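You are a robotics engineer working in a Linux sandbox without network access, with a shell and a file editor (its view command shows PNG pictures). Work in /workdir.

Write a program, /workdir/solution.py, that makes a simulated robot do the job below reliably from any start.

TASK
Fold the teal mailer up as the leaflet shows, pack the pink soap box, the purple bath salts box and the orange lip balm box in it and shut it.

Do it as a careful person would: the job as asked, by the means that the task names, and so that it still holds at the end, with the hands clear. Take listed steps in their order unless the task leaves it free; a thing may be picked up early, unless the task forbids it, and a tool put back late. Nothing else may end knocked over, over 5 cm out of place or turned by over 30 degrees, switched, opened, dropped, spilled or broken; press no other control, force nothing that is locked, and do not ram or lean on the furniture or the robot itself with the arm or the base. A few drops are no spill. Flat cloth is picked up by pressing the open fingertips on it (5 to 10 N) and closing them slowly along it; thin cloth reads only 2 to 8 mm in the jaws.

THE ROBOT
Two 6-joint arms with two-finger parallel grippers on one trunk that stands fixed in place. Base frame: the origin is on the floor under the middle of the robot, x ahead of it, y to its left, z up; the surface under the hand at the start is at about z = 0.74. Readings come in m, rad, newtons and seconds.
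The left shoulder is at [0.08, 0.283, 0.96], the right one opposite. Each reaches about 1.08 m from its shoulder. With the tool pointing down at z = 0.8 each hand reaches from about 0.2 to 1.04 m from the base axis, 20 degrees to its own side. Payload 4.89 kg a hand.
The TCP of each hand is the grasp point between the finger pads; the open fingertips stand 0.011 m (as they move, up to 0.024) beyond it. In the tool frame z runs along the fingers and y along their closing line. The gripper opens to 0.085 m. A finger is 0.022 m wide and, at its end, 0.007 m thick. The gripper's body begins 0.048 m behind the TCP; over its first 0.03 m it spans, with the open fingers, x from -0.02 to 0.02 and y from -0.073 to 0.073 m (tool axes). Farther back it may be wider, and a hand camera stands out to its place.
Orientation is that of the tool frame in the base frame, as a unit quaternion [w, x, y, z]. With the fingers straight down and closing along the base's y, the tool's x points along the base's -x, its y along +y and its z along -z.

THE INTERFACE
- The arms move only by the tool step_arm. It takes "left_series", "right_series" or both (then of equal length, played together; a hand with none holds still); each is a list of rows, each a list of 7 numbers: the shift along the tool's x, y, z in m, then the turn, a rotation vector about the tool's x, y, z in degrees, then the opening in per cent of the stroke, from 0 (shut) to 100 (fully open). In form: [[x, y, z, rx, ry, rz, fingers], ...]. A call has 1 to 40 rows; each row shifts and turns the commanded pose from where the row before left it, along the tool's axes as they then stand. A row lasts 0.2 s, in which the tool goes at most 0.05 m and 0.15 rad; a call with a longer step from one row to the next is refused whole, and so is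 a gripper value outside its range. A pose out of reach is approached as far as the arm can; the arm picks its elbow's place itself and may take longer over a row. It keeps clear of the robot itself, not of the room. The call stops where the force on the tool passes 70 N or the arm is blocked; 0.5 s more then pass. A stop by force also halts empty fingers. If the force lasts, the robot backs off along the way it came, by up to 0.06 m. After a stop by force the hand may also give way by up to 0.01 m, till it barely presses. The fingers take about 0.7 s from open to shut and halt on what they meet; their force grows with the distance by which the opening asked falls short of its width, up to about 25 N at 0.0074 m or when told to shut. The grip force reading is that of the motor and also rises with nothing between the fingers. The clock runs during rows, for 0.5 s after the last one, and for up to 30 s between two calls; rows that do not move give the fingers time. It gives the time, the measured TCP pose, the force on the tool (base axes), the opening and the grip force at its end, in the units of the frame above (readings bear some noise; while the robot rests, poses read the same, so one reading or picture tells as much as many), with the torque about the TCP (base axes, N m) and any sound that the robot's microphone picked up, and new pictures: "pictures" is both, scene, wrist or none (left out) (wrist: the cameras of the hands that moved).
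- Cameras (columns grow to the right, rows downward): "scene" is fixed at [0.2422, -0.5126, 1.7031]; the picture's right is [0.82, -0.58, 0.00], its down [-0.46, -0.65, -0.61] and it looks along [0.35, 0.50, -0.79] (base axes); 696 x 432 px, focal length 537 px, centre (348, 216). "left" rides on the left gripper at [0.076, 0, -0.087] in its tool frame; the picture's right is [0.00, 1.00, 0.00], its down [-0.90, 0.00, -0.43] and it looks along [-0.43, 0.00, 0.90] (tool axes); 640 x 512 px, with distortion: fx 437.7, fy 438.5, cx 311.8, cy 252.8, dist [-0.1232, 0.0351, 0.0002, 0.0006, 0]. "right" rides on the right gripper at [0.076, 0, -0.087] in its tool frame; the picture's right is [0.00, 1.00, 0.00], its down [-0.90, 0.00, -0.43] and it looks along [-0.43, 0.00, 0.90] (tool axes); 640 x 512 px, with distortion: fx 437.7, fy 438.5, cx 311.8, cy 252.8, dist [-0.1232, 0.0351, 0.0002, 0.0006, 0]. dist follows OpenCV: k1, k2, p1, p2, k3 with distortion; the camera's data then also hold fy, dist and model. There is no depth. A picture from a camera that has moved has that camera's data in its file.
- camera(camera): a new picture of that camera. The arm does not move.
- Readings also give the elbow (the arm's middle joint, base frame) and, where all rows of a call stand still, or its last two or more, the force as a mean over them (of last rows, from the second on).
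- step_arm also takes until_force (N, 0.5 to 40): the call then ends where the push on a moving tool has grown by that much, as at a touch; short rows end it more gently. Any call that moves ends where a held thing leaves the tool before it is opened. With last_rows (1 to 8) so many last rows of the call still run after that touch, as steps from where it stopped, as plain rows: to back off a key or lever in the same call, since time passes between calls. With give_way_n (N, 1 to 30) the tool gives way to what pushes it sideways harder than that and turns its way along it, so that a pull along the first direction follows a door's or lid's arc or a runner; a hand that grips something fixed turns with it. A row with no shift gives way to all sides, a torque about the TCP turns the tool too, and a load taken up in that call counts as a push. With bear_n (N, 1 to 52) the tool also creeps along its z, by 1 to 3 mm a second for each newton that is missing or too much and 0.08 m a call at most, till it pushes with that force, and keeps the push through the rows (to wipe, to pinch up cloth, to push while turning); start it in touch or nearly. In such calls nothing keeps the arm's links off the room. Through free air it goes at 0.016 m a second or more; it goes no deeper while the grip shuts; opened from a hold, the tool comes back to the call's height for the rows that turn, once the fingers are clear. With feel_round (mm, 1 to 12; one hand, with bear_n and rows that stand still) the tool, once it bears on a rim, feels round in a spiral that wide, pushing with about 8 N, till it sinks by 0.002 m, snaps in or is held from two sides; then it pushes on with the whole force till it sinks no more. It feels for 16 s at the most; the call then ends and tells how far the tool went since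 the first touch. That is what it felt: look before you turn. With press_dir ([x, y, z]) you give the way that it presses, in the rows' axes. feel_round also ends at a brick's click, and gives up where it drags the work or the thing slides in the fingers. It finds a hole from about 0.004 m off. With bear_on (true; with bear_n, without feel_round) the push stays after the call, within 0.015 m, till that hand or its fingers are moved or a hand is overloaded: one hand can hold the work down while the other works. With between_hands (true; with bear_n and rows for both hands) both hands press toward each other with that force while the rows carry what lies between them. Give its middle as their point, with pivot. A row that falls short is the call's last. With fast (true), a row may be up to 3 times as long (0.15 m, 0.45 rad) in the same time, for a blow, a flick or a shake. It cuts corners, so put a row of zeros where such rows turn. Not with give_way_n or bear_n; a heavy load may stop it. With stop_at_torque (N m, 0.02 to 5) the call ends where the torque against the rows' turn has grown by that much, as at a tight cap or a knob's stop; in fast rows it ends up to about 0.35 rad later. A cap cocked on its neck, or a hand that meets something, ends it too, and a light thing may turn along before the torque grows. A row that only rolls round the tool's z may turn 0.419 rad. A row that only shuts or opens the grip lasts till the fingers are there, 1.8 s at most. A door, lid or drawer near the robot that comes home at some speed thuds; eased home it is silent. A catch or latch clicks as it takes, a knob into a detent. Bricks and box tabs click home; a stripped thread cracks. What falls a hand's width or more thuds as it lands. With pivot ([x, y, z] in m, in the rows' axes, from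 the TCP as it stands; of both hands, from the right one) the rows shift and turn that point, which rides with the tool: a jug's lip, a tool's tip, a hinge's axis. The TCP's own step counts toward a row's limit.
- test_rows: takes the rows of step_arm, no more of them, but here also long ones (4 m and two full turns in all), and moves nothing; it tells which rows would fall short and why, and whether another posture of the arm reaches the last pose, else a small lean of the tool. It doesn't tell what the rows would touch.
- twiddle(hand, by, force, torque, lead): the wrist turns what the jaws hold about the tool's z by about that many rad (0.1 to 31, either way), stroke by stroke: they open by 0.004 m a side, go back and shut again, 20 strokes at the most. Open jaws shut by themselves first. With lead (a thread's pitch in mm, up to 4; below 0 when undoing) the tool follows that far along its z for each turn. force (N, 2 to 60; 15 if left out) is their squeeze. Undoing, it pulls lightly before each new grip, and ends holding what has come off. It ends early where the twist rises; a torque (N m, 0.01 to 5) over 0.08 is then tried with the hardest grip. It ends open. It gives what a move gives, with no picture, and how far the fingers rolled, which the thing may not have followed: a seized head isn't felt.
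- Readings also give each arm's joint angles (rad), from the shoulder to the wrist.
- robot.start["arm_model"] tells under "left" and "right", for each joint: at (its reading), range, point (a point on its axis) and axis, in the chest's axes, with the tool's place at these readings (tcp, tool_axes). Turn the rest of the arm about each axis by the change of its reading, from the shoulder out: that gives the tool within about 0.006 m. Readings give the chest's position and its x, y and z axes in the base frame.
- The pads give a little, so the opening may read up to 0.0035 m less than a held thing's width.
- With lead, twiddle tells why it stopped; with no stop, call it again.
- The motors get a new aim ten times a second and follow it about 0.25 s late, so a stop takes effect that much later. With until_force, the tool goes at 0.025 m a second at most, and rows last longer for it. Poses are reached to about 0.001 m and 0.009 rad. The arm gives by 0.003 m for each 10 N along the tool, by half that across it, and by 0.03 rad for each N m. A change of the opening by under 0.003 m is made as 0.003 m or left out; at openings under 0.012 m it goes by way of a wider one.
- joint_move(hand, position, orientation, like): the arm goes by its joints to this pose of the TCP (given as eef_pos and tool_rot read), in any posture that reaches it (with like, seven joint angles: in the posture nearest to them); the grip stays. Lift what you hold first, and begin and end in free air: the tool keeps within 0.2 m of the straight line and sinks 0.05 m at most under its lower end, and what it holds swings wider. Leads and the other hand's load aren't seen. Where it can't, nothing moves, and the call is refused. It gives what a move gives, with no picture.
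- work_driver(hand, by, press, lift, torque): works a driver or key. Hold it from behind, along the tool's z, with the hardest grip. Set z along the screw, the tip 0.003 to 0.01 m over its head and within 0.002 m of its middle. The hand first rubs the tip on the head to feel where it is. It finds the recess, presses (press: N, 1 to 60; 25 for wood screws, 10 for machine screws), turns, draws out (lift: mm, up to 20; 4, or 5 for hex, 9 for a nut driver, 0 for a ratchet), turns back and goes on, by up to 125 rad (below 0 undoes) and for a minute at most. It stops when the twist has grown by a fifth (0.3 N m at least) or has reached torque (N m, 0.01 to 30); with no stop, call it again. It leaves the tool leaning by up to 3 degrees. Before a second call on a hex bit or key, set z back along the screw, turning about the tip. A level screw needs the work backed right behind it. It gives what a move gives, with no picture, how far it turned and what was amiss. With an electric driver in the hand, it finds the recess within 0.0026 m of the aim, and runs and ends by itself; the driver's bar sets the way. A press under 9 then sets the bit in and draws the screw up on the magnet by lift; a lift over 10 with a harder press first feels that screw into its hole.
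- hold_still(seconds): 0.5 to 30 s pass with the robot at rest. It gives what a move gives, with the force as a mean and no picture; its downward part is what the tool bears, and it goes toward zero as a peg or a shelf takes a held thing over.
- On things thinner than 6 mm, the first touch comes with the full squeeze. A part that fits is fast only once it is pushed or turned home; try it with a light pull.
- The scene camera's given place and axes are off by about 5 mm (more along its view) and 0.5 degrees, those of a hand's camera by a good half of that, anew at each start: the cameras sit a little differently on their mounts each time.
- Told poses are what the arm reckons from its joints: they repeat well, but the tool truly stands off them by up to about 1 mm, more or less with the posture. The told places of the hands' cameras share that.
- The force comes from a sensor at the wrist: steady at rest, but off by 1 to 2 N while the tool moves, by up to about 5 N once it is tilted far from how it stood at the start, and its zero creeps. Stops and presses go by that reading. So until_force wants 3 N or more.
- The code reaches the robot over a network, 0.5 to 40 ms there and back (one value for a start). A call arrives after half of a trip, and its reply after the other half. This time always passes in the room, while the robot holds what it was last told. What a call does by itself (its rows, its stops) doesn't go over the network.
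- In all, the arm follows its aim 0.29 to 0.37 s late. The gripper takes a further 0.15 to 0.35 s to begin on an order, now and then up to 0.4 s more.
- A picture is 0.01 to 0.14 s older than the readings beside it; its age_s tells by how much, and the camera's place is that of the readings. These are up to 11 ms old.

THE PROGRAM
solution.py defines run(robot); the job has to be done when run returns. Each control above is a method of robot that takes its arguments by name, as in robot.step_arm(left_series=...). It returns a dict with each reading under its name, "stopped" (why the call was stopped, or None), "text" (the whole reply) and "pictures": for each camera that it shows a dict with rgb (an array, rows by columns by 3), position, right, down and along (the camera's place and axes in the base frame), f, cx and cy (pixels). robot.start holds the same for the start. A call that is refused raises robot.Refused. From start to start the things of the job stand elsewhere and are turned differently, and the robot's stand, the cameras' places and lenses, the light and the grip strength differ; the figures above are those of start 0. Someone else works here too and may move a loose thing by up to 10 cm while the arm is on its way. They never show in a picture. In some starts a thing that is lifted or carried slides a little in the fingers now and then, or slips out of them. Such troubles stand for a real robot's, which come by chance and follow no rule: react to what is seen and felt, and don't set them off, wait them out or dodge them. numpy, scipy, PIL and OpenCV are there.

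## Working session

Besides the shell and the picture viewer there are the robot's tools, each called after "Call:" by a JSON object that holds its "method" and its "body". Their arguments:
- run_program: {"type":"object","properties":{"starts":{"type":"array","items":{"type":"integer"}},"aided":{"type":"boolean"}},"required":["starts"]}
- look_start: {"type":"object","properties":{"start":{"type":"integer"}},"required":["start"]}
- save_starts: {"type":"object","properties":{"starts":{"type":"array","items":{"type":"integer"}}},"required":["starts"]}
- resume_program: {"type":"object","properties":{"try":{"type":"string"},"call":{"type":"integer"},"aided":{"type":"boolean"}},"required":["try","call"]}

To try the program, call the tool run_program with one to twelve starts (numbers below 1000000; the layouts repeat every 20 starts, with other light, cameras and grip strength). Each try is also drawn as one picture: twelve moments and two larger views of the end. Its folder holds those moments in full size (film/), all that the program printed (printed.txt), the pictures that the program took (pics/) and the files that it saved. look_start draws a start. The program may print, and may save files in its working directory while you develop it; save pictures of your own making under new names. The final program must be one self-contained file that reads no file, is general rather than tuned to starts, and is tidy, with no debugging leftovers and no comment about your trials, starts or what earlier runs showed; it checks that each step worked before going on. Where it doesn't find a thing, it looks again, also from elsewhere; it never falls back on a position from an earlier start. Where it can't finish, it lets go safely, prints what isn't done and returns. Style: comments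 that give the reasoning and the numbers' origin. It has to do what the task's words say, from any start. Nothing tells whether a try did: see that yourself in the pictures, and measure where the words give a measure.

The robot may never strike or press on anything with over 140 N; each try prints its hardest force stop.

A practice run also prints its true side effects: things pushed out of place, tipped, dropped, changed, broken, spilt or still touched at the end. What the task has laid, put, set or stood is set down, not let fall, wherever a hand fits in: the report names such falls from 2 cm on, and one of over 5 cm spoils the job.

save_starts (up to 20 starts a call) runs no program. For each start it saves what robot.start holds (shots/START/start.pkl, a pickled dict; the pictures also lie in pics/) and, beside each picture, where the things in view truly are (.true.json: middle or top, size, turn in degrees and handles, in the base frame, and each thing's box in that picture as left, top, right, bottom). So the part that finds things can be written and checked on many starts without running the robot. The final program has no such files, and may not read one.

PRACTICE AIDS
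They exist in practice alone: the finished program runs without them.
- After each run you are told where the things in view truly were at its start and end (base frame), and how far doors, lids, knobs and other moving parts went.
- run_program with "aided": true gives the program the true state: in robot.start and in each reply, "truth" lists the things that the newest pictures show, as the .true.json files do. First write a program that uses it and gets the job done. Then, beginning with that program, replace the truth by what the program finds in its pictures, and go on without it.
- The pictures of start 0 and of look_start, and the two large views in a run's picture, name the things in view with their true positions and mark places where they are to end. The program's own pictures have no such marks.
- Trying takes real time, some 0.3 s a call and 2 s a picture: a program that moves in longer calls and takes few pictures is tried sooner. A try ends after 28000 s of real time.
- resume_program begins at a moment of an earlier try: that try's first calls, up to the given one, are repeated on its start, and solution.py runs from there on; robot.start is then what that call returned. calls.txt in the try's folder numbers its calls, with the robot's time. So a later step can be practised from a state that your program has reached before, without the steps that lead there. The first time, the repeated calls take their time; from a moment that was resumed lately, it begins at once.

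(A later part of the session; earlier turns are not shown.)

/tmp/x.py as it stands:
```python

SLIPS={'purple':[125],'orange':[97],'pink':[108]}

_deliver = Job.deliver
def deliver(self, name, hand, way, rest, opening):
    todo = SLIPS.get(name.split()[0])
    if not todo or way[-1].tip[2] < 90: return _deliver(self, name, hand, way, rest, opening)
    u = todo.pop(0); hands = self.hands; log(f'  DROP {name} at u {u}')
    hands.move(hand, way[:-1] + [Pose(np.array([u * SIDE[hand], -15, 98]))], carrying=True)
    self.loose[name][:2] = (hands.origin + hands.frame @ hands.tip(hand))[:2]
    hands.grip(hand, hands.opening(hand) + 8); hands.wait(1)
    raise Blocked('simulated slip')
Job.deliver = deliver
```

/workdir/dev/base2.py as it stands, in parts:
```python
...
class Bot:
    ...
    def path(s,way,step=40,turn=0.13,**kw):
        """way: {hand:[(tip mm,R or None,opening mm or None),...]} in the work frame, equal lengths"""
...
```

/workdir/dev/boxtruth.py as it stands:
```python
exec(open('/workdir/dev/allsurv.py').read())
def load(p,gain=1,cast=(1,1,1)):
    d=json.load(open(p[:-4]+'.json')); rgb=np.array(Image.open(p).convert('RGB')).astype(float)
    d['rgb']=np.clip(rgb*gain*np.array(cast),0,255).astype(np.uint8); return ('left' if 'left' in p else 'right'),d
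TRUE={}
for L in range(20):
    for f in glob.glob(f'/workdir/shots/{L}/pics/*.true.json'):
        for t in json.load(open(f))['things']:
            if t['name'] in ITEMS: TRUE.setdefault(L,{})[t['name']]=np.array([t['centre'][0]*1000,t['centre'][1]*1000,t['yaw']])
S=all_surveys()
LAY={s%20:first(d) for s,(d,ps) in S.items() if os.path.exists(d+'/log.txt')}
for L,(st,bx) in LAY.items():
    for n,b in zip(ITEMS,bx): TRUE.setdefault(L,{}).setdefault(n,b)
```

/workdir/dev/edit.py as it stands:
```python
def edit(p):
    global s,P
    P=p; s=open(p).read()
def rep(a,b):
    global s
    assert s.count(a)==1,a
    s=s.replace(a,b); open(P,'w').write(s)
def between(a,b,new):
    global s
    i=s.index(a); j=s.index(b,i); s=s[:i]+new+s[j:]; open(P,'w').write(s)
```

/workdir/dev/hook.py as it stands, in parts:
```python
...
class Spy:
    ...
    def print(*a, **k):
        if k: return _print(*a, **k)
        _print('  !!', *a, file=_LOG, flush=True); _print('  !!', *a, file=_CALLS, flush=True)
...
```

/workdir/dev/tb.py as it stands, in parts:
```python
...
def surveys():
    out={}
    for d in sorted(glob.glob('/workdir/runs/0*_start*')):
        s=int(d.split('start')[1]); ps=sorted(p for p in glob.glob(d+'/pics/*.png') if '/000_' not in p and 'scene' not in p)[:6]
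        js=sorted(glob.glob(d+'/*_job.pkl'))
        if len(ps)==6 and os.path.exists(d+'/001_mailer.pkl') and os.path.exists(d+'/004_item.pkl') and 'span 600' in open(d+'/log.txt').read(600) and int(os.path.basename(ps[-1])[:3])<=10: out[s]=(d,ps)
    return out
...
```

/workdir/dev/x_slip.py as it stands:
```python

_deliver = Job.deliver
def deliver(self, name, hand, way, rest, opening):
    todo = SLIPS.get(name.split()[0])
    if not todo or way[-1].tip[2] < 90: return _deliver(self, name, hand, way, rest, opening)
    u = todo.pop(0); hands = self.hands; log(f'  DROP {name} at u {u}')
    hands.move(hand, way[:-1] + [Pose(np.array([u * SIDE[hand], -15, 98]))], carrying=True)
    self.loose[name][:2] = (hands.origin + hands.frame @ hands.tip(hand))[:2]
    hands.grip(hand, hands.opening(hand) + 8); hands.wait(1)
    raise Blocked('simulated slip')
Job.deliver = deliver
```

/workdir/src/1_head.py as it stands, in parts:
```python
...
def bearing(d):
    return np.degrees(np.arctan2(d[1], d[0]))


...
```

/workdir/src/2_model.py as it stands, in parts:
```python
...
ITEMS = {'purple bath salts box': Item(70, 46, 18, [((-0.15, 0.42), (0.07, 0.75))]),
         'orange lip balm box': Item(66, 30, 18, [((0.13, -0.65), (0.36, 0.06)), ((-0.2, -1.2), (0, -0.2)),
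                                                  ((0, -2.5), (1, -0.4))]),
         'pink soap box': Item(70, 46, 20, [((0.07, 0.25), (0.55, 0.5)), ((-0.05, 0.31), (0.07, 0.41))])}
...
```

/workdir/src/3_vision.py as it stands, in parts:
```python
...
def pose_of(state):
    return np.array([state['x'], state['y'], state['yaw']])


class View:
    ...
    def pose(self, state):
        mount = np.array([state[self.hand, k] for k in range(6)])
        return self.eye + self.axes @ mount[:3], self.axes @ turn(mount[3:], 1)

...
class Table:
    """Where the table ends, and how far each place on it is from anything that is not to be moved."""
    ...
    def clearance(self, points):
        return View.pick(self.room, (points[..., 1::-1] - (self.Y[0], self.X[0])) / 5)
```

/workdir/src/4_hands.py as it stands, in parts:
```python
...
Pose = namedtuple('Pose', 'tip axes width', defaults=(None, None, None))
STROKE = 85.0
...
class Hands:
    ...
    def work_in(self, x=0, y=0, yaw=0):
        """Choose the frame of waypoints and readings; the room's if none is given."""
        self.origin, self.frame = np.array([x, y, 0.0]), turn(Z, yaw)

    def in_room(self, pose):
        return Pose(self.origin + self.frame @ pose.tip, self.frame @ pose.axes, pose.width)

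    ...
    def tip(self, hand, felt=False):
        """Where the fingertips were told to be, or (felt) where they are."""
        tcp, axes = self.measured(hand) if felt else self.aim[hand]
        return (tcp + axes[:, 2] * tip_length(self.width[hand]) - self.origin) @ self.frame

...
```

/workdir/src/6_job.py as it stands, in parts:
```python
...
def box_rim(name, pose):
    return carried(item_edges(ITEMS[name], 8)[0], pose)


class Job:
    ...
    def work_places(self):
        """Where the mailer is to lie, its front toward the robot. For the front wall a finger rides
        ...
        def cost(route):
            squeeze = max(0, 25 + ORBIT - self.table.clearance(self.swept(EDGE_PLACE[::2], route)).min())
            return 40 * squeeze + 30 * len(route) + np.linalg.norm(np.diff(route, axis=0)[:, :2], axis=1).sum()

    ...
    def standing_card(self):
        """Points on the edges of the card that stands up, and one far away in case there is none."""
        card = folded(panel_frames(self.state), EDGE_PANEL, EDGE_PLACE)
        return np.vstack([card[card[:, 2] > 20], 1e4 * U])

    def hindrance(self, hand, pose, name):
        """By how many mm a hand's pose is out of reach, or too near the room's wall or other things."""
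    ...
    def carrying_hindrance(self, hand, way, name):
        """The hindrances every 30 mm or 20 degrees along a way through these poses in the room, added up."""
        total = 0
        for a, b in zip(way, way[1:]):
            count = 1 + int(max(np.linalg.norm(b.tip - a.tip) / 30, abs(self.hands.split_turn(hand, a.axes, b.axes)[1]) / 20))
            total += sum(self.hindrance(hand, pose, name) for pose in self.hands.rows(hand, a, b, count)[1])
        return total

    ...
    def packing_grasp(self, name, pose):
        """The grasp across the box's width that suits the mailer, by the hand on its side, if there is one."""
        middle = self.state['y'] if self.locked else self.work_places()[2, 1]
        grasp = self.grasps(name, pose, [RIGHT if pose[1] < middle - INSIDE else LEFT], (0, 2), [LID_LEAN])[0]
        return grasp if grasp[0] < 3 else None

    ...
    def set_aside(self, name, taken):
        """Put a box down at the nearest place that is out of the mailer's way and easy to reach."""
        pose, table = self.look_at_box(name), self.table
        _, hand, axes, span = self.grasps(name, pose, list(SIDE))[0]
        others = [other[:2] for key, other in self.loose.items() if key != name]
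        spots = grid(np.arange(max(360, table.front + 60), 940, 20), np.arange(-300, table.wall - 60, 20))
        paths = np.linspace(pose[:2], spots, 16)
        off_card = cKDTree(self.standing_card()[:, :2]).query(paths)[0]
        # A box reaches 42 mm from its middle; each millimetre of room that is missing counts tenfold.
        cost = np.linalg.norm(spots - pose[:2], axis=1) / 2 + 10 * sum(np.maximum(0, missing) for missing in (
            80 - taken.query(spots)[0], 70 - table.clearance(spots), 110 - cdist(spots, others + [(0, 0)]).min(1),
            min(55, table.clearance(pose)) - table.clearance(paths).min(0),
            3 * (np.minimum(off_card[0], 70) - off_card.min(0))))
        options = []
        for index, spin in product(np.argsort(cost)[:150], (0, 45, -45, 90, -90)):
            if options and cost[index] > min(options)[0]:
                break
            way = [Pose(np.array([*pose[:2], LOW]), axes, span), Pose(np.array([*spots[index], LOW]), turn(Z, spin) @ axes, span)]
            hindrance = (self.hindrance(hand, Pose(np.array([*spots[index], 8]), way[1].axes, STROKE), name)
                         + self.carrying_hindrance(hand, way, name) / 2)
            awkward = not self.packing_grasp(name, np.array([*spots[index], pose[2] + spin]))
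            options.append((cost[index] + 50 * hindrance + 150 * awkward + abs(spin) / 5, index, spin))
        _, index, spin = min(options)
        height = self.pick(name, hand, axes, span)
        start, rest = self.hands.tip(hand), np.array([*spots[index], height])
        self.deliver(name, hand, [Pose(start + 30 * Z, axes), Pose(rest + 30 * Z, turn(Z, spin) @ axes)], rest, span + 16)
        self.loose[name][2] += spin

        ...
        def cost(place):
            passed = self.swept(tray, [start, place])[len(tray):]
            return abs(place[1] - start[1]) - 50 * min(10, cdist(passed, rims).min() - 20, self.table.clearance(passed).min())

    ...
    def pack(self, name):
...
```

```bash
cd /workdir; sed -n 150,190p dev/hook.py | cut -c1-260; cat > dev/aside.py <<'E'
"""dev/aside.py JOB.pkl name [x y yaw] : where would set_aside put this box, and would it be packed from there?"""
import sys,os,pickle,time; sys.path.insert(0,'/workdir/dev')
import numpy as np
exec(''.join(open(f'/workdir/src/{n}').read()+'\n' for n in sorted(os.listdir('/workdir/src')) if n.endswith('.py')))
np.set_printoptions(precision=0,suppress=True,linewidth=200)
def load(path):
    stage,n,last,V_,T_=pickle.load(open(path,'rb'))
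    class R: start=pickle.load(open('/workdir/shots/0/start.pkl','rb'))
    job=Job(R); vars(job).update(V_); job.table=Table.__new__(Table); vars(job.table).update(T_); job.table.room=job.table.room.astype(float)*5
    job.look_at_box=lambda name: job.loose[name]; job.find_inside=lambda name: False
    def pick(name,hand,axes,span): job.said.append(f'pick {hand} span {span} cam {bearing(axes[:,0]):.0f} lean {np.degrees(np.arcsin(axes[2,0])):.0f}'); job.hands.work_in(); job.hands.aim[hand]=(np.array([*job.loose[name][:2],28.]),axes); return 8
    def deliver(name,hand,way,rest,opening):
        room=[job.hands.in_room(Pose(p.tip,p.axes if p.axes is not None else way[0].axes,46)) for p in way]
        packing=way[-1].tip[2]>90
        job.said.append(f"{'PACK' if packing else 'aside'} to {job.hands.in_room(Pose(rest,np.eye(3),0)).tip[:2]} hind {job.carrying_hindrance(hand,room[:-2] if packing else room,name):.0f}")
        if packing: raise SystemExit
        job.loose[name][:2]=rest[:2]
    def pull(place): job.said.append(f'pull {place}'); job.state.update(x=place[0],y=place[1])
    job.pick,job.deliver,job.pull,job.said=pick,deliver,pull,[]
    return job
if __name__=='__main__':
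    job=load(sys.argv[1]); name=next(n for n in ITEMS if sys.argv[2] in n)
    if len(sys.argv)>3: job.loose[name]=np.array(sys.argv[3:6],float)
    print(pose_of(job.state),job.loose)
    try:
        for _ in range(6): job.pack(name)
    except SystemExit: pass
    print('\n'.join(job.said))
E
python3 dev/aside.py runs/081_start34/015_job.pkl orange
```

```text
SPLIT = {}
_move = Hands.move
def move(self, hand, way, **o):
    import sys
    n = SPLIT.get(sys._getframe(1).f_code.co_name)
    if not n or o.get('bear') or o.get('touch'): return _move(self, hand, way, **o)
    for i in range(0, len(way), n): _move(self, hand, way[i:i + n], **o)
Hands.move = move
_drag = Job.drag
def drag(self, place): log('  drag', fmt(pose_of(self.state)), '->', fmt(place)); _drag(self, place)
Job.drag = drag
_survey = Job.survey
def survey(self):
    D.job = self
    if not RESUME: return _survey(self)
    import zlib
    D.stage, _, D.n, job, table = pickle.loads(zlib.decompress(base64.b64decode(RESUME)))
    vars(self).update(job); self.table = Table.__new__(Table); vars(self.table).update(table); self.table.room = np.float32(self.table.room); self.look()
Job.survey = survey
_run = run
def run(robot):
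    global SPY, Table, print
    D.mock = type(robot).__name__ == 'Mock'
    if D.mock: Table = robot.mock_table(Table)
    def print(*a, **k):
        if k: return _print(*a, **k)
        _print('  !!', *a, file=_LOG, flush=True); _print('  !!', *a, file=_CALLS, flush=True)
    SPY = Spy(robot)
    try: _run(SPY)
    except SystemExit: pass
    except Exception: log(traceback.format_exc())
    log(f'end [{D.n}] {D.t:.0f}s')
[590.  20. -91.] {'orange lip balm box': array([951., -44.,  18.]), 'pink soap box': array([860., 501., 136.])}
pick right span 30 cam -162 lean -28
aside to [ 910. -120.] hind 0
pick right span 30 cam 153 lean -12
PACK to [592.  73.] hind 495
```

```bash
cd /workdir; sed -i 's/job.table.room.astype(float)\*5/np.float32(job.table.room)/' dev/aside.py; python3 dev/aside.py runs/081_start34/015_job.pkl orange; python3 - <<'E'
import sys; sys.path.insert(0,'/workdir/dev')
from aside import *
job=load('/workdir/runs/081_start34/015_job.pkl'); t=job.table
img=np.uint8(np.clip(t.room*2+128,0,255))[::-1,::-1]
img=cv2.cvtColor(cv2.resize(img,None,fx=3,fy=3,interpolation=cv2.INTER_NEAREST),cv2.COLOR_GRAY2BGR)
def px(p): return (int((t.Y[-1]-p[1])/5*3),int((t.X[-1]-p[0])/5*3))
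for p in job.standing_card()[:-1]: cv2.circle(img,px(p),1,(0,160,0),-1)
for n,p in job.loose.items():
    for q in box_rim(n,p): cv2.circle(img,px(q),1,(0,0,255),-1)
img[cv2.resize(np.uint8(t.room[::-1,::-1]<=0),None,fx=3,fy=3,interpolation=cv2.INTER_NEAREST)>0]//=2
cv2.imwrite('/tmp/room.png',img); print(t.X[[0,-1]],t.Y[[0,-1]])
E
```

```text
[590.  20. -91.] {'orange lip balm box': array([951., -44.,  18.]), 'pink soap box': array([860., 501., 136.])}
pick right span 30 cam -162 lean -28
aside to [930. -80.] hind 0
pick right span 30 cam 153 lean -28
aside to [930. -80.] hind 0
pick right span 30 cam 153 lean -28
aside to [930. -80.] hind 0
pick right span 30 cam 153 lean -28
aside to [930. -80.] hind 0
pick right span 30 cam 153 lean -28
aside to [930. -80.] hind 0
pick right span 30 cam 153 lean -28
aside to [930. -80.] hind 0
[ 150. 1195.] [-700.  795.]
```

View /tmp/room.png

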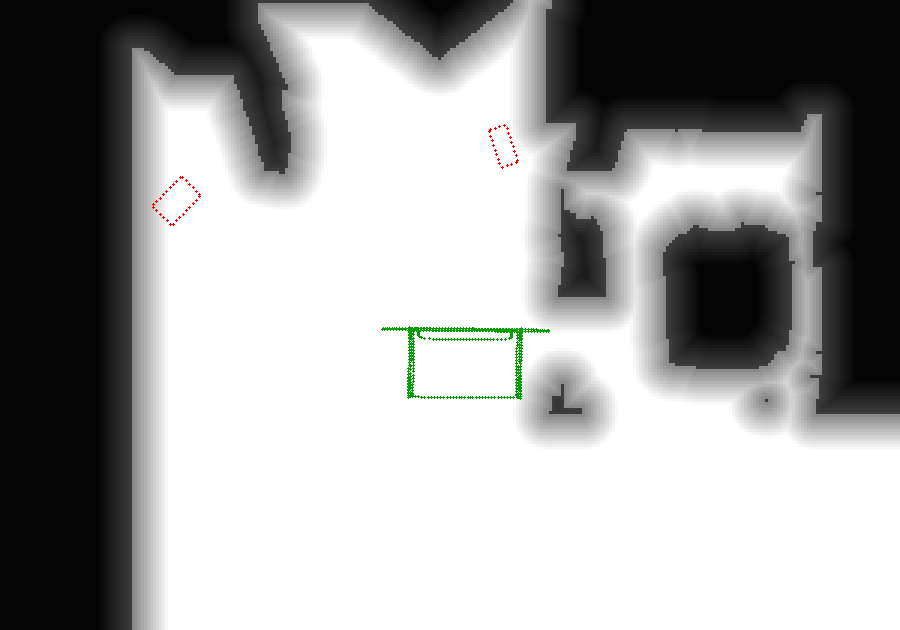

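```bash
cd /workdir; nproc; cat > dev/asidemc.py <<'E'
"""random box places: does the planner get to a clean packing?"""
import sys,glob; sys.path.insert(0,'/workdir/dev')
from aside import *
from multiprocessing import Pool
def first_pack(run):
    for p in sorted(glob.glob(run+'/*_job.pkl')):
        d=pickle.load(open(p,'rb'))
        if len(d[3]['locked'])==2 and len(d[3]['loose'])==3: last=p
    return locals().get('last')
def trial(a):
    path,seed=a; job=load(path); rng=np.random.default_rng(seed); name=list(ITEMS)[seed%3]; place=job.work_places()[2]
    job.state.update(x=place[0],y=place[1],yaw=-90); job.moved_for=None
    for _ in range(999):
        p=np.array([rng.uniform(job.table.front+45,960),rng.uniform(-220,job.table.wall-55),rng.uniform(-90,90)]); rim=box_rim(name,p)
        if p[0]>340 and job.table.clearance(rim).min()>5 and (np.abs(rim[:,:2]-place[:2])>(62,98)).any(1).all() and np.abs(p[:2]-place[:2]).max()>70 and all(cdist(rim,box_rim(o,q)).min()>8 and np.hypot(*(p-q)[:2])>40 for o,q in job.loose.items() if o!=name): break
    job.loose[name]=p.copy(); t=time.process_time(); ok=False
    try:
        for _ in range(7): job.pack(name)
    except SystemExit: ok=True
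    return path.split('/')[-2],name.split()[0],p,place,ok,job.said,time.process_time()-t
if __name__=='__main__':
    runs=[first_pack(r) for r in sorted(glob.glob('/workdir/runs/069_start*')) if not r.endswith('34')]; runs=[r for r in runs if r]
    N=int(sys.argv[1]); R=Pool(2).map(trial,[(runs[i%len(runs)],i) for i in range(N)])
    bad=0
    for run,name,p,place,ok,said,t in R:
        worst=max([float(s.split('hind')[1].split()[0]) for s in said if 'hind' in s]+[0]); wg=max([float(s.split(' g')[1]) for s in said if ' g' in s]+[0])
        if not ok or worst>30 or wg>10:
            bad+=1; print(run[4:],name,p,'mailer',place[:2],'OK' if ok else 'STUCK',f'{t:.0f}s',' | '.join(s.replace('pick ','').replace(' span','').replace(' cam','').replace(' lean','') for s in said[:5])[:170])
    print('bad',bad,'stuck',sum(not r[4] for r in R),'of',N,'time',max(r[6] for r in R),'steps',Counter(sum('pick' in s or 'pull' in s for s in r[5]) for r in R))
E
python3 - <<'E'
exec(open('/workdir/dev/edit.py').read())
edit('/workdir/dev/aside.py')
rep("""lean {np.degrees(np.arcsin(axes[2,0])):.0f}')""","""lean {np.degrees(np.arcsin(axes[2,0])):.0f} g{job.hindrance(hand,Pose(np.array([*job.loose[name][:2],8]),axes,min(span+24,STROKE)),name):.0f}')""")
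E
time OMP_NUM_THREADS=1 python3 dev/asidemc.py 120
```

```text
2
start33 pink [841. 386.   3.] mailer [450.  25.] OK 1s left 46 -177 -12 g0 | PACK to [452. -19.] hind 31
start37 pink [482. 516. -33.] mailer [450.  20.] OK 3s left 70 -123 -28 g30 | aside to [480. 380.] hind 2 | left 46 -168 -12 g0 | PACK to [452. -24.] hind 0
start37 purple [648. 519. -55.] mailer [450.  20.] OK 6s left 46 125 28 g37 | aside to [640. 280.] hind 12 | left 46 -100 -12 g0 | PACK to [452. -24.] hind 0
start33 pink [505. 176.  47.] mailer [450.  25.] OK 0s left 46 -133 0 g0 | aside to [585. 240.] hind 0 | left 46 -178 -12 g0 | PACK to [452. -19.] hind 31
start39 orange [841. 573.  33.] mailer [450.  80.] OK 2s left 66 123 28 g28 | aside to [820. 460.] hind 3 | left 30 -147 -12 g0 | PACK to [452.  27.] hind 0
start33 purple [951. 187.  -7.] mailer [450.  25.] OK 1s left 46 173 -12 g0 | PACK to [452. -19.] hind 31
start35 purple [737. 568. -73.] mailer [450.  70.] OK 2s left 46 107 28 g19 | aside to [840. 460.] hind 5 | left 46 -73 -12 g0 | PACK to [452.  26.] hind 0
bad 7 stuck 0 of 120 time 6.166750839000002 steps Counter({1: 75, 2: 45})
real	0m38.866s
user	1m14.731s
sys	0m0.150s
```

```bash
cd /workdir; cat > /tmp/e.py <<'E'
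exec(open('/workdir/dev/edit.py').read())
edit('/workdir/src/6_job.py')
rep("np.argsort(cost)[:150]","np.argsort(cost)[:300]")
rep("""            awkward = not self.packing_grasp(name, np.array([*spots[index], pose[2] + spin]))
            options.append((cost[index] + 50 * hindrance + 150 * awkward + abs(spin) / 5, index, spin))
""","""            # A place from which the box cannot be packed means one more move; once the tray stands, a useless one.
            awkward = not self.packing_grasp(name, np.array([*spots[index], pose[2] + spin]))
            options.append((cost[index] + 50 * hindrance + (600 if self.locked else 150) * awkward + abs(spin) / 5, index, spin))
""")
E
python3 /tmp/e.py; time python3 dev/aside.py runs/081_start34/015_job.pkl orange;  OMP_NUM_THREADS=1 python3 dev/asidemc.py 400 | tail -32
```

```text
[590.  20. -91.] {'orange lip balm box': array([951., -44.,  18.]), 'pink soap box': array([860., 501., 136.])}
pick right span 30 cam -162 lean -28 g0
aside to [850. 160.] hind 0
pick left span 30 cam -117 lean -12 g0
PACK to [592.  73.] hind 0
start33 pink [841. 386.   3.] mailer [450.  25.] OK 1s left 46 -177 -12 g0 | PACK to [452. -19.] hind 31
start37 pink [482. 516. -33.] mailer [450.  20.] OK 3s left 70 -123 -28 g30 | aside to [480. 380.] hind 2 | left 46 -168 -12 g0 | PACK to [452. -24.] hind 0
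start37 purple [648. 519. -55.] mailer [450.  20.] OK 11s left 46 125 28 g37 | aside to [640. 280.] hind 12 | left 46 -100 -12 g0 | PACK to [452. -24.] hind 0
start33 pink [505. 176.  47.] mailer [450.  25.] OK 0s left 46 -133 0 g0 | aside to [585. 240.] hind 0 | left 46 -178 -12 g0 | PACK to [452. -19.] hind 31
start39 orange [841. 573.  33.] mailer [450.  80.] OK 2s left 66 123 28 g28 | aside to [820. 460.] hind 3 | left 30 -147 -12 g0 | PACK to [452.  27.] hind 0
start33 purple [951. 187.  -7.] mailer [450.  25.] OK 0s left 46 173 -12 g0 | PACK to [452. -19.] hind 31
start35 purple [737. 568. -73.] mailer [450.  70.] OK 2s left 46 107 28 g19 | aside to [840. 460.] hind 5 | left 46 -73 -12 g0 | PACK to [452.  26.] hind 0
start33 pink [731. 131.  -4.] mailer [450.  25.] OK 0s left 46 176 -12 g0 | PACK to [452. -19.] hind 31
start38 purple [823. 528. -90.] mailer [540.  25.] OK 12s left 46 90 28 g20 | aside to [615. 420.] hind 15 | left 46 -90 -12 g0 | PACK to [542. -19.] hind 0
start33 orange [739. 192.  43.] mailer [450.  25.] OK 0s left 30 -137 -12 g0 | PACK to [452. -28.] hind 31
start30 pink [941. 403.  17.] mailer [450.  75.] OK 1s left 46 -163 -28 g12 | aside to [865. 440.] hind 0 | left 46 -163 -12 g0 | PACK to [452.  31.] hind 0
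start22 pink [893. 392. -25.] mailer [545.  20.] OK 3s left 46 155 0 g12 | aside to [800. 340.] hind 1 | left 46 -160 -12 g0 | PACK to [547. -24.] hind 0
start33 orange [830. 222.  -9.] mailer [450.  25.] OK 0s left 30 171 -12 g0 | PACK to [452. -28.] hind 31
start30 pink [943. 415. -72.] mailer [450.  75.] OK 1s left 70 -162 -28 g15 | aside to [845. 420.] hind 2 | left 46 -72 -12 g0 | PACK to [452.  31.] hind 0
start22 orange [747. 508.  63.] mailer [545.  20.] OK 1s left 30 -117 -28 g16 | aside to [740. 420.] hind 0 | left 30 -117 -12 g0 | PACK to [547. -33.] hind 0
start26 orange [841. 571.  89.] mailer [595.  75.] OK 1s left 30 -91 -28 g12 | aside to [835. 480.] hind 0 | left 30 -91 -12 g0 | PACK to [597.  22.] hind 0
start39 orange [945. -36.  -7.] mailer [450.  80.] OK 3s right 30 173 -28 g18 | aside to [900.  40.] hind 8 | left 30 173 -12 g0 | PACK to [452.  27.] hind 0
start22 purple [935. 456.   3.] mailer [545.  20.] OK 2s left 70 93 15 g14 | aside to [760. 320.] hind 2 | left 46 138 -12 g0 | PACK to [547. -24.] hind 0
bad 18 stuck 0 of 400 time 11.729029046999997 steps Counter({1: 257, 2: 143})
real	0m13.341s
user	0m13.500s
sys	0m0.036s
```

```bash
cd /workdir; (echo; echo "SLIPS={'purple':[100,50],'orange':[88],'pink':[78]}"; cat dev/x_slip.py) > /tmp/x.py; dev/mk resume=069_start33:25 extra=/tmp/x.py "stop=wing in"
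```

```text
resume 069_start33 call 277
```

Call:
{"method": "resume_program", "body": {"try": "069_start33", "call": 277, "aided": true}}

```text
start 33: the program ran to its end; ended at 946 s after 162 calls; force stops 0; side effects: gift salts was dropped, not set down; gift balm was dropped, not set down; pink soap box was let fall 4 cm into its place; purple bath salts box was let fall 8 cm into its place; orange lip balm box was let fall 9 cm into its place; picture: runs/082_start33/film.png
truly, at the start (base frame, m): teal mailer middle [0.474, 0.183, 0.741], turned -103.0 degrees; pink soap box middle [0.697, 0.415, 0.75], turned 135.0 degrees; teal mailer inside top [0.477, 0.182, 0.743], turned -103.0 degrees; purple bath salts box middle [0.586, -0.045, 0.749], turned -114.0 degrees; orange lip balm box middle [0.676, -0.028, 0.749], turned -9.0 degrees; teal mailer left inner wall middle [0.519, 0.375, 0.741], turned to 0.0 degrees (shut 90.0, open 0.0); teal mailer left wall top middle [0.511, 0.34, 0.741], turned to 0.0 degrees (shut 90.0, open 0.0); teal mailer left front ear middle [0.415, 0.315, 0.741], turned to -0.0 degrees (shut 90.0, open 0.0); teal mailer left outer wall middle [0.503, 0.306, 0.741], turned to -0.0 degrees (shut 90.0, open 0.0); teal mailer right back ear middle [0.532, 0.051, 0.741], turned to 0.0 degrees (shut 90.0, open 0.0); teal mailer right lid wing middle [0.621, 0.039, 0.741], turned to 0.0 degrees (shut 90.0, open 0.0); teal mailer right inner wall middle [0.428, -0.009, 0.741], turned to 0.0 degrees (shut 90.0, open 0.0); teal mailer right wall top middle [0.436, 0.026, 0.741], turned to 0.0 degrees (shut 90.0, open 0.0); teal mailer right outer wall middle [0.444, 0.061, 0.741], turned to -0.0 degrees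 (shut 90.0, open 0.0); teal mailer left back ear middle [0.586, 0.275, 0.741], turned to 0.0 degrees (shut 90.0, open 0.0); teal mailer front wall middle [0.387, 0.204, 0.741], turned to 0.0 degrees (shut 90.0, open 0.0)
truly, at the end (base frame, m): teal mailer middle [0.449, 0.025, 0.741], turned -90.0 degrees; pink soap box middle [0.43, 0.088, 0.784], turned -4.0 degrees; teal mailer inside top [0.453, 0.025, 0.743], turned -90.0 degrees; purple bath salts box middle [0.432, -0.027, 0.752], turned -176.0 degrees; orange lip balm box middle [0.433, 0.078, 0.752], turned 0.0 degrees; teal mailer tuck flap middle [0.496, 0.025, 0.944], turned to 15.1 degrees (shut 90.0, open 0.0); teal mailer left lid wing middle [0.505, 0.131, 0.862], turned to -0.7 degrees (shut 90.0, open 0.0); teal mailer right lid wing middle [0.506, -0.081, 0.862], turned to -1.3 degrees (shut 90.0, open 0.0); teal mailer lid middle [0.505, 0.025, 0.861], turned to 1.2 degrees (shut 90.0, open 0.0); teal mailer left wall top middle [0.449, 0.115, 0.806], turned to 93.6 degrees (shut 90.0, open 0.0); teal mailer right wall top middle [0.449, -0.065, 0.806], turned to 93.5 degrees (shut 90.0, open 0.0); teal mailer left inner wall middle [0.449, 0.112, 0.774], turned to 85.7 degrees (shut 90.0, open 0.0); teal mailer left outer wall middle [0.449, 0.119, 0.774], turned to 89.6 degrees (shut 90.0, open 0.0); teal mailer right inner wall middle [0.449, -0.061, 0.774], turned to 85.9 degrees (shut 90.0, open 0.0); teal mailer right outer wall middle [0.449, -0.068, 0.774], turned to 89.6 degrees (shut 90.0, open 0.0); teal mailer front wall middle [0.392, 0.025, 0.774], turned to 90.1 degrees (shut 90.0, open 0.0)
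truly, parts that move: teal mailer left inner wall turns from 90 (shut) to 0 (open) degrees: 0 at the start, 0 to 107.2 on the way, 85.7 at the end; teal mailer left wall top turns from 90 (shut) to 0 (open) degrees: 0 at the start, 0 to 99.2 on the way, 93.6 at the end; teal mailer left front ear turns from 90 (shut) to 0 (open) degrees: -0 at the start, -5.7 to 147 on the way, 89.5 at the end; teal mailer left outer wall turns from 90 (shut) to 0 (open) degrees: -0 at the start, -0 to 90.4 on the way, 89.6 at the end; teal mailer right back ear turns from 90 (shut) to 0 (open) degrees: 0 at the start, -6.7 to 141 on the way, 89.5 at the end; teal mailer right lid wing turns from 90 (shut) to 0 (open) degrees: 0 at the start, -1.5 to 0.1 on the way, -1.3 at the end; teal mailer right inner wall turns from 90 (shut) to 0 (open) degrees: 0 at the start, 0 to 121.4 on the way, 85.9 at the end; teal mailer right wall top turns from 90 (shut) to 0 (open) degrees: 0 at the start, -0.4 to 94.8 on the way, 93.5 at the end
```

```bash
cd /workdir; cut -c1-170 runs/082_start33/log.txt | tail -70
```

```text
  look 1 (resume 278) 2.3s (440.5 39.6 -91.2) err(0.5 0.6 -0.2) lid=1(+3)
table front 305 wall 585 places [[450.0, 110.0, -90.0], [450.0, 110.0, -90.0], [450.0, 25.0, -90.0]]
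== lock the left wall [280] 640s
  again 2 moved(1.7 -1.9 0.7) err(0.3 -1.3 -0.2)
  card_at 3 -0.60
  look 4 (resume 327) 7.1s (430.2 44.4 -97.0) err(1.2 0.4 0.0) lid=1
== pack the purple bath salts box [329] 731s
  item 6 purple span 130: (604.0 -123.1 65.3) err(0.0 -0.1 0.3)
  pick purple right span 46 cam -115 lean -12 at (604.0 -123.1 65.3)
    held w45.6 f9.2
  DROP purple bath salts box at u 100
  !! pack the purple bath salts box: simulated slip
  look 7 (resume 343) 0.9s (430.2 45.8 -97.2) err(1.2 1.8 -0.2)
== pack the purple bath salts box [345] 766s
  item 9 purple span 130: (397.1 -83.3 163.9) err(-4.9 -30.3 -9.1)
  look 10 (resume 358) 0.9s (427.1 167.0 -96.9) err(-1.9 123.0 0.1)
== pack the purple bath salts box [360] 797s
  item 12 purple span 130: (396.5 -83.9 164.1) err(-5.5 -30.9 -8.9)
  pick purple right span 46 cam 164 lean -12 at (396.5 -83.9 164.1)
    held w45.6 f6.8
  DROP purple bath salts box at u 50
    [371] 819s deliver: R(51.8 -15.9 96.9) F(-0.4 -0.1 0.1) w53.1 | M(0 -0 -0) heard: thud
  !! pack the purple bath salts box: simulated slip
  look 13 (resume 374) 1.0s (426.8 167.2 -96.9) err(-0.2 0.2 0.1)
== pack the purple bath salts box [376] 825s
  item 14 purple span 90: (404.8 116.8 -2.2) err(0.8 -0.2 -0.2)
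== bring the mailer into reach [376] 825s
  look 15 (resume 384) 1.1s (449.7 25.3 -90.1) err(0.7 0.3 -0.1)
== pack the orange lip balm box [386] 846s
  item 17 orange span 130: (802.7 0.4 169.8) err(0.7 1.4 -0.2)
  pick orange left span 30 cam 170 lean -12 at (802.7 0.4 169.8)
    held w29.6 f7.4
  DROP orange lip balm box at u 88
  !! pack the orange lip balm box: simulated slip
  look 18 (resume 400) 1.1s (449.7 25.5 -90.0) err(0.7 0.5 0.0)
== pack the orange lip balm box [402] 876s
  item 19 orange span 90: (434.5 78.8 0.0) err(1.5 0.8 0.0)
== pack the pink soap box [402] 876s
  item 21 pink span 130: (697.4 416.5 134.4) err(0.4 1.5 -0.6)
  item 22 pink span 130: (697.2 416.4 134.4) err(0.2 1.4 -0.6)
  pick pink left span 46 cam 134 lean 15 at (697.2 416.4 134.4)
    held w46.0 f18.4
  look 23 (resume 421) 1.1s (449.8 25.2 -90.0) err(0.8 0.2 -0.0)
== pack the pink soap box [423] 914s
  item 25 pink span 130: (704.9 418.0 89.4) err(-0.1 1.0 -0.6)
  pick pink left span 46 cam -91 lean -12 at (704.9 418.0 89.4)
    held w46.0 f18.0
  DROP pink soap box at u 78
  !! pack the pink soap box: simulated slip
  look 26 (resume 437) 1.1s (449.5 25.5 -89.9) err(0.5 0.5 0.1)
== pack the pink soap box [439] 946s
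  item 27 pink span 90: (423.5 97.8 90.2) err(-6.5 9.8 -85.8)
== fold the right wing in [439] 946s
end [439] 946s
```

```bash
cd /workdir; grep -H -E 'carry:.*left the tool' runs/0[5-7]*/moves.txt | cut -c1-210; ls runs/079_start269; head -c 1500 runs/079_start269/printed.txt; grep -n -i 'left the tool' runs/079_start269/calls.txt | head -5 | cut -c1-250; sed -n 300,302p runs/079_start269/calls.txt | cut -c1-250; grep -H -E 'pack.*(left the tool)' runs/07[059]_*/printed.txt | cut -c1-200
```

```text
runs/061_start10/moves.txt:[57] 118s carry: R(659.8 -200.6 21.1) F(0.9 0.1 -0.1) w26.8 |  stopped in row 4 (right hand): the held thing left the tool; the commanded 
runs/061_start10/moves.txt:[340] 820s carry: L(-220.4 360.4 35.7) F(-0.0 -0.1 0.0) w42.8 | M(-1 -1 -1) stopped in row 10 (left hand): the held thing left the tool; the commanded 
runs/061_start6/moves.txt:[17] 36s carry: R(786.2 -93.7 37.3) F(-0.3 0.2 -0.3) w42.8 |  stopped in row 8 (right hand): the held thing left the tool; the commanded 
runs/061_start6/moves.txt:[308] 728s carry: L(-264.7 92.7 36.5) F(0.5 -0.5 0.4) w41.8 | M(2 -1 -0) stopped in row 9 (left hand): the held thing left the tool; the commanded p
runs/065_start12/moves.txt:[352] 805s carry: L(-322.3 50.5 37.3) F(0.5 0.5 0.2) w42.9 | M(-1 -1 0) stopped in row 5 (left hand): the held thing left the tool; the commanded p
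runs/069_start24/moves.txt:[346] 784s carry: L(-293.8 82.6 34.5) F(0.5 -0.7 -2.6) w42.4 | M(1 -1 0) stopped in row 7 (left hand): the held thing left the tool; the commanded p
runs/069_start37/moves.txt:[308] 688s carry: R(250.4 53.4 38.3) F(0.3 1.1 -0.1) w26.9 | M(9 -19 -15) B=91 lid=5 Rw=3 stopped in row 7 (right hand): the held thing left the tool; the commanded 
runs/069_start38/moves.txt:[292] 683s carry: R(255.8 24.6 37.4) F(-0.3 0.0 0.2) w26.7 | M(1 -0 -0) stopped in row 9 (right hand): the held thing left the tool; the commanded 
calls.txt
film
film.png
pics
printed.txt
solution.py
pack the purple bath salts box: stopped in row 4 (right hand): the held thing left the tool; the commanded pose is now the measured one
pack the purple bath salts box: stopped in row 26 (right hand): the held thing left the tool; the commanded pose is now the measured one
pack the purple bath salts box: the fingers met something above the table
Stopped: lost sight of the mailer. Not done: pack the purple bath salts box, pack the orange lip balm box, pack the pink soap box, fold the right wing in, fold the left wing in, fold the flap in, shut the lid.
300 727.9 s step_arm
301 730.2 s step_arm
302 730.2 s camera
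runs/075_start130/printed.txt:pack the purple bath salts box: stopped in row 15 (left hand): the held thing left the tool; the commanded pose is now the measured one
runs/075_start132/printed.txt:pack the pink soap box: stopped in row 4 (left hand): the held thing left the tool; the commanded pose is now the measured one
runs/079_start269/printed.txt:pack the purple bath salts box: stopped in row 4 (right hand): the held thing left the tool; the commanded pose is now the measured one
runs/079_start269/printed.txt:pack the purple bath salts box: stopped in row 26 (right hand): the held thing left the tool; the commanded pose is now the measured one
```

```bash
cd /workdir; grep -H -E 'left the tool' runs/070_*/printed.txt | cut -c1-160; for r in 061_start10:57 061_start10:340 061_start6:17 061_start6:308 065_start12:352 069_start24:346 069_start37:308 069_start38:292; do d=${r%:*}; n=${r#*:}; echo $r; grep -E "^\[($((n-1))|$n)\]" runs/$d/moves.txt | cut -c1-75; grep -E "^($((n-1))|$n) " runs/$d/calls.txt | tr '\n' ' '; echo; done; grep -c 'carry:' runs/06[159]_*/moves.txt | awk -F: '{s+=$2} END {print s/2, "carries"}'
```

```text
runs/070_start100/printed.txt:bring the mailer into reach: stopped in row 4 (right hand): the held thing left the tool; the commanded pose is now the measured o
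061_start10:57
[56] 117s pick: R(627.4 -129.4 9.7) F(0.8 -0.1 0.7) w29.5 |  
[57] 118s carry: R(659.8 -200.6 21.1) F(0.9 0.1 -0.1) w26.8 |  stopped in r
56 116.9 s step_arm 57 118.2 s step_arm 
061_start10:340
[339] 817s pick: L(821.1 -5.1 11.9) F(0.5 0.2 0.6) w45.6 |  
[340] 820s carry: L(-220.4 360.4 35.7) F(-0.0 -0.1 0.0) w42.8 | M(-1 -1 -1)
339 817.3 s step_arm 340 819.9 s step_arm 
061_start6:17
[16] 34s pick: R(856.2 -8.3 14.0) F(-0.1 0.6 -0.1) w45.7 |  
[17] 36s carry: R(786.2 -93.7 37.3) F(-0.3 0.2 -0.3) w42.8 |  stopped in ro
16 34.4 s step_arm 17 36.5 s step_arm 
061_start6:308
[307] 725s pick: L(915.4 438.6 12.2) F(-0.3 -0.8 1.5) w46.1 |  
[308] 728s carry: L(-264.7 92.7 36.5) F(0.5 -0.5 0.4) w41.8 | M(2 -1 -0) st
307 725.3 s step_arm 308 728.1 s step_arm 
065_start12:352
[351] 804s pick: L(495.3 370.4 13.0) F(0.1 -0.8 1.1) w46.0 |  
[352] 805s carry: L(-322.3 50.5 37.3) F(0.5 0.5 0.2) w42.9 | M(-1 -1 0) sto
351 803.5 s step_arm 352 805.1 s step_arm 
069_start24:346
[345] 782s pick: L(730.7 421.4 13.1) F(-1.5 -0.6 -0.6) w46.0 |  
[346] 784s carry: L(-293.8 82.6 34.5) F(0.5 -0.7 -2.6) w42.4 | M(1 -1 0) st
345 782.1 s step_arm 346 784.0 s step_arm 
069_start37:308
[307] 687s pick: R(580.2 -201.4 11.6) F(0.7 -0.4 0.7) w29.6 |  
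[308] 688s carry: R(250.4 53.4 38.3) F(0.3 1.1 -0.1) w26.9 | M(9 -19 -15) B
307 686.7 s step_arm 308 688.5 s step_arm 
069_start38:292
[291] 681s pick: R(762.2 -205.2 11.4) F(0.7 -0.3 0.5) w29.7 |  
[292] 683s carry: R(255.8 24.6 37.4) F(-0.3 0.0 0.2) w26.7 | M(1 -0 -0) sto
291 680.6 s step_arm 292 683.2 s step_arm 
127.5 carries
```

```bash
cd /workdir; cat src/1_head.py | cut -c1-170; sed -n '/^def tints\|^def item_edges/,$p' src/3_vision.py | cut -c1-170
```

```text
"""Fold the teal mailer, pack the three small boxes in it and shut it.

The mailer is modelled as a tree of flat panels on hinges. After every step both hand cameras
look at it, the model is fitted to the pictures, and the step is repeated unless its hinge
stands as it should. One hand always holds the light mailer while the other one folds.

Lengths are in mm and angles in degrees. The room frame is the base frame with z = 0 on the
table. The mailer's frame has its origin under the middle of the floor panel, u to the mailer's
right and v toward the lid.
"""
import re
from collections import Counter, namedtuple
from itertools import product

import cv2
import numpy as np
from scipy.spatial import cKDTree
from scipy.spatial.distance import cdist
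from scipy.spatial.transform import Rotation

TABLE = 740.0                      # height of the table top in the base frame
LEFT, RIGHT = 'left', 'right'
SIDE = {LEFT: -1, RIGHT: 1}        # sign of u on a hand's own side of the mailer
OTHER = {LEFT: RIGHT, RIGHT: LEFT}
U, V, Z = np.eye(3)


class Blocked(Exception):
    """A move ended early: something was in the way, or the pose was out of reach."""


class GiveUp(Exception):
    """A step did not work in several attempts."""


# ------------------------------------------------------------------ small geometry

def sin(a):
    return np.sin(np.radians(a))


def cos(a):
    return np.cos(np.radians(a))


def bearing(d):
    return np.degrees(np.arctan2(d[1], d[0]))


def nearest(a, b, period):
    """The angle a, shifted by whole periods to lie closest to b."""
    return b + (a - b + period / 2) % period - period / 2


def unit(v):
    return v / np.maximum(np.linalg.norm(v, axis=-1, keepdims=True), 1e-9)


def turn(axis, angle):
    return cv2.Rodrigues(np.radians(angle) * np.asarray(axis, float))[0]


def steps(a, b, size):
    """Values from a (left out) to b, no further apart than size."""
    return np.linspace(a, b, int(np.ceil(abs(b - a) / size)) + 1)[1:]


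def grid(*axes):
    return np.stack(np.meshgrid(*axes, indexing='ij'), -1).reshape(-1, len(axes))


def item_edges(item, spacing=4):
    """Points on a box's top rim and on its foot: place, direction, and the side's outward normal."""
    rows = []
    for out, reach, half in ((U, item.length, item.width), (V, item.width, item.length)):
        for sign in (1, -1):
            along = np.cross(Z, sign * out)
            for s in np.arange(-half / 2 + 3, half / 2 - 2, spacing):
                place = sign * out * reach / 2 + s * along
                rows += [(place + item.height * Z, along, 0 * Z), (place, along, sign * out)]
    return [np.array(column) for column in zip(*rows)]


def fit_box(item, views, state, middle):
    """The best pose of a box within 22 mm of a place, and its score: about 2 for a box, 1 in glare.
    It has to have edges all round and its colours on top. The print has edges too, so table or card
    has to lie all round the box, with the sides that show, and nowhere on it."""
    place, _, outward = item_edges(item, 6)
    rim, foot, across = place[::2], place[1::2], 2 * outward[1::2]
    top = grid(*(np.linspace(-0.44, 0.44, 6) * size for size in item[:2]), [item.height])
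    shifts = middle + grid(np.arange(-22, 23, 2.0), np.arange(-22, 23, 2.0), [0])
    seen = [view.pick(view.clear, view.project(middle + 1.5 * top, state)).mean() for view in views]
    masks = {view: view.coloured_like(item) for view, share in zip(views, seen) if share >= 0.9 * max(seen)}

    def score(view, axes):
        def values(image, points):
            return view.pick(image, view.project(shifts[:, None] + points @ axes.T, state))

        def edge(points):
            jump = np.linalg.norm(values(view.log, points + across) - values(view.log, points - across), axis=-1)
            return jump / (jump + 0.25) * values(view.clear, points)

        border = np.where((across @ axes.T @ (view.eye - middle) > 0)[:, None], foot, rim)
        good = (edge(rim), edge(border), values(masks[view], top), values(view.other, top),
                values(view.other, border - 1.5 * across))
        return sum(part.mean(1) for part in good) / 2 - values(view.other, border + 2 * across).mean(1)

    scores = np.array([np.mean([score(view, turn(Z, yaw)) for view in masks], 0) for yaw in range(0, 180, 5)])
    step, index = np.unravel_index(np.argmax(scores), scores.shape)
    return scores.max(), dict(zip('xyz', shifts[index]), yaw=5 * step)


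def find_item(item, views, state, around, span, least=0.8):
    """Pose (x, y, yaw) of a box within span of a place, or None if nothing there has the least score."""
    # First the patches of its colours, and not of another box's, seen at the height of its top.
    ticks = np.arange(-span, span + 1, 3.0)
    cells = grid(around[0] + ticks, around[1] + ticks, [item.height])
    pixels = [view.project(cells, state) for view in views]
    cover = sum((1 if other is item else -1) * np.max([view.pick(view.coloured_like(other), where)
                                                       for view, where in zip(views, pixels)], 0) for other in ITEMS.values())
    cover = cv2.GaussianBlur(cover.reshape(len(ticks), -1), (0, 0), 3.5).ravel()
    fits = []
    while len(fits) < 3 and cover.max() > 0.1:
        middle = cells[np.argmax(cover)] * (1, 1, 0)
        cover[np.linalg.norm(cells - middle, axis=1) < 60] = 0
        fits.append(fit_box(item, views, state, middle))
    score, best = max(fits, key=lambda fit: fit[0], default=(0, None))
    if score < least:
        return None

    # Then the edges that are in sight, to a fraction of a pixel.
    place, along, outward = item_edges(item)
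    rim, card = ~outward.any(1), panel_frames(state)

    def outline(pose, eye):
        def placed(trial, points=place):
            return points @ turn(Z, trial['yaw']).T + (trial['x'], trial['y'], trial['z'])
        axes = turn(Z, pose['yaw'])
        shows = rim | ((unit(eye - placed(pose)) * (outward @ axes.T)).sum(1) > 0.15)
        shows &= ~behind_card(card, eye, placed(pose) + 2 * CARD * Z * ~rim[:, None])
        return (lambda trial: placed(trial, place[shows])), along[shows] @ axes.T, None

    pose = fit_edges({**state, **best}, {'x': 5, 'y': 5, 'z': 1, 'yaw': 5}, views, outline, (5, 3, 2))
    return pose_of(pose)


# ------------------------------------------------------------------ the table

class Table:
    """Where the table ends, and how far each place on it is from anything that is not to be moved."""
    X, Y = np.arange(150, 1200, 5.0), np.arange(-700, 800, 5.0)

    def __init__(self, views, state, boxes):
        cells = grid(self.X, self.Y, [0])
        shape = len(self.X), len(self.Y)
        pixels = [view.project(cells, state).reshape(*shape, 2) for view in views]
        wood = np.any([view.pick(view.wood, where) for view, where in zip(views, pixels)], 0)
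        wood = cv2.morphologyEx(np.uint8(wood), cv2.MORPH_OPEN, np.ones((5, 5)))
        wood[self.X < self.floor_end(views, pixels, state['x'])] = 0
        # The blank and the boxes, with their shadows, lie on table as well.
        flat = (cells - (state['x'], state['y'], 0)) @ turn(Z, state['yaw'])
        covered = cv2.dilate(np.uint8(panel_at(flat) >= 0).reshape(shape), np.ones((7, 7)))
        for pose in boxes:
            covered |= (np.hypot(cells[:, 0] - pose[0], cells[:, 1] - pose[1]) < 65).reshape(shape)
        labels = cv2.connectedComponents(wood | covered)[1]
        free = labels == np.argmax(np.bincount(labels[covered > 0]))
        wood = free & (wood > 0)

        self.front = np.percentile(self.X[wood.argmax(0)[wood.any(0)]], 30)
        self.wall = np.percentile(self.Y[::-1][wood[:, ::-1].argmax(1)[wood.any(1)]], 70)
        # Before the front edge there is air: the blank may hang over it, the fingers pass.
        free |= (self.X < self.front + 20)[:, None]
        free &= self.Y < self.wall
        self.room = 5 * (cv2.distanceTransform(np.uint8(free), cv2.DIST_L2, 5)
                         - cv2.distanceTransform(np.uint8(~free), cv2.DIST_L2, 5))

    def floor_end(self, views, pixels, mailer_x):
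        """In a bright, warm light the floor can pass for wood. But it is darker: the table's front edge
        is the last line across the room, before the mailer, where the brightness rises by a third or so."""
        bare = [view.pick(np.where(view.clear & (view.vote < 1), view.log[..., 1], np.nan), where)
                for view, where in zip(views, pixels)]
        bright = np.hstack([values[:, np.abs(self.Y) < 400] for values in bare])
        rises = [row[np.isfinite(row)] for row in bright[4:] - bright[:-4]]
        return max((x for x, row in zip(self.X, rises) if x < mailer_x and len(row) > 30 and np.median(row) > 0.12),
                   default=0) - 5

    def clearance(self, points):
        return View.pick(self.room, (points[..., 1::-1] - (self.Y[0], self.X[0])) / 5)
```

```bash
cd /workdir; head -30 dev/findtest.py | cut -c1-200; cat dev/mk
```

```text
"""findtest [FILE]: find_item on single views (near) and whole surveys (wide); FILE overrides functions"""
import os; os.environ['OMP_NUM_THREADS']=os.environ['OPENBLAS_NUM_THREADS']='1'
exec(open('/workdir/dev/boxtruth.py').read())
import sys, multiprocessing as mp, time
cv2.setNumThreads(0)
ARG=dict((a.split('=')+[1])[:2] for a in sys.argv[1:])
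if 'file' in ARG: exec(open(ARG['file']).read())
def eye_hit(p):
    d=json.load(open(p[:-4]+'.json')); e=np.array(d['position'])*1000-TABLE*Z; a=np.array(d['along']); return (e-a*e[2]/a[2])[:2], e
def near_cases():
    out=[]
    for s,(d,ps) in S.items():
        st=LAY[s%20][0]
        for p in ps:
            v=View(*load(p))
            for n in ITEMS:
                pose=TRUE[s%20][n]; rim=carried(item_edges(ITEMS[n])[0]*(1.3,1.5,1),pose)
                if v.pick(v.clear,v.project(rim,st)).all() and np.linalg.norm(v.eye[:2]-pose[:2])<330: out.append((s,[p],n,'survey'))
        for p in sorted(glob.glob(d+'/pics/*.png')):
            if 'scene' in p or '/000_' in p: continue
            hit,e=eye_hit(p)
            for n in ITEMS:
                if abs(e[2]-390)<6 and abs(e[0]-min(TRUE[s%20][n][0]-130,720))<12 and (abs(e[1]-TRUE[s%20][n][1])<12 or (TRUE[s%20][n][1]>e[1]>310 and abs(hit[1]-TRUE[s%20][n][1])<70)) and not any(c[0
    return out
if not os.path.exists('/workdir/dev/near.pkl'): pickle.dump(near_cases(),open('/workdir/dev/near.pkl','wb'))
CASES=pickle.load(open('/workdir/dev/near.pkl','rb'))
if 'wide' in ARG: CASES=[(s,ps,n,'wide') for s,(d,ps) in S.items() for n in ITEMS]
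if 'item' in ARG: CASES=[c for c in CASES if ARG['item'] in c[2]]
GAIN=float(ARG.get('gain',1)); SCORE=[0]
def one(c):
#!/usr/bin/env python3
"""mk [final] | [override] [stop=TEXT] [resume=RUN:LOOK] [extra=FILE]"""
import sys,glob,base64,zlib,pickle
A=dict((a.split('=',1)+[True])[:2] for a in sys.argv[1:])
s='\n\n'.join(open(f).read().rstrip('\n')+'\n' for f in sorted(glob.glob('/workdir/src/*.py')))
if 'final' not in A:
    R=''
    if 'resume' in A:
        run,k=A['resume'].split(':'); d=glob.glob(f'/workdir/runs/{run}*')[0]; b=open(f'{d}/{int(k):03d}_job.pkl','rb').read(); R=base64.b64encode(zlib.compress(b)).decode(); print('resume',d.split('/')[-1],'call',pickle.loads(b)[2])
    s+=f"\nOVERRIDE={'override' in A}\nSTOP_AT={A.get('stop','')!r}\nRESUME={R!r}\n"+open('/workdir/dev/hook.py').read()
    if 'extra' in A: s+=open(A['extra']).read()
open('/workdir/solution.py','w').write(s)
```

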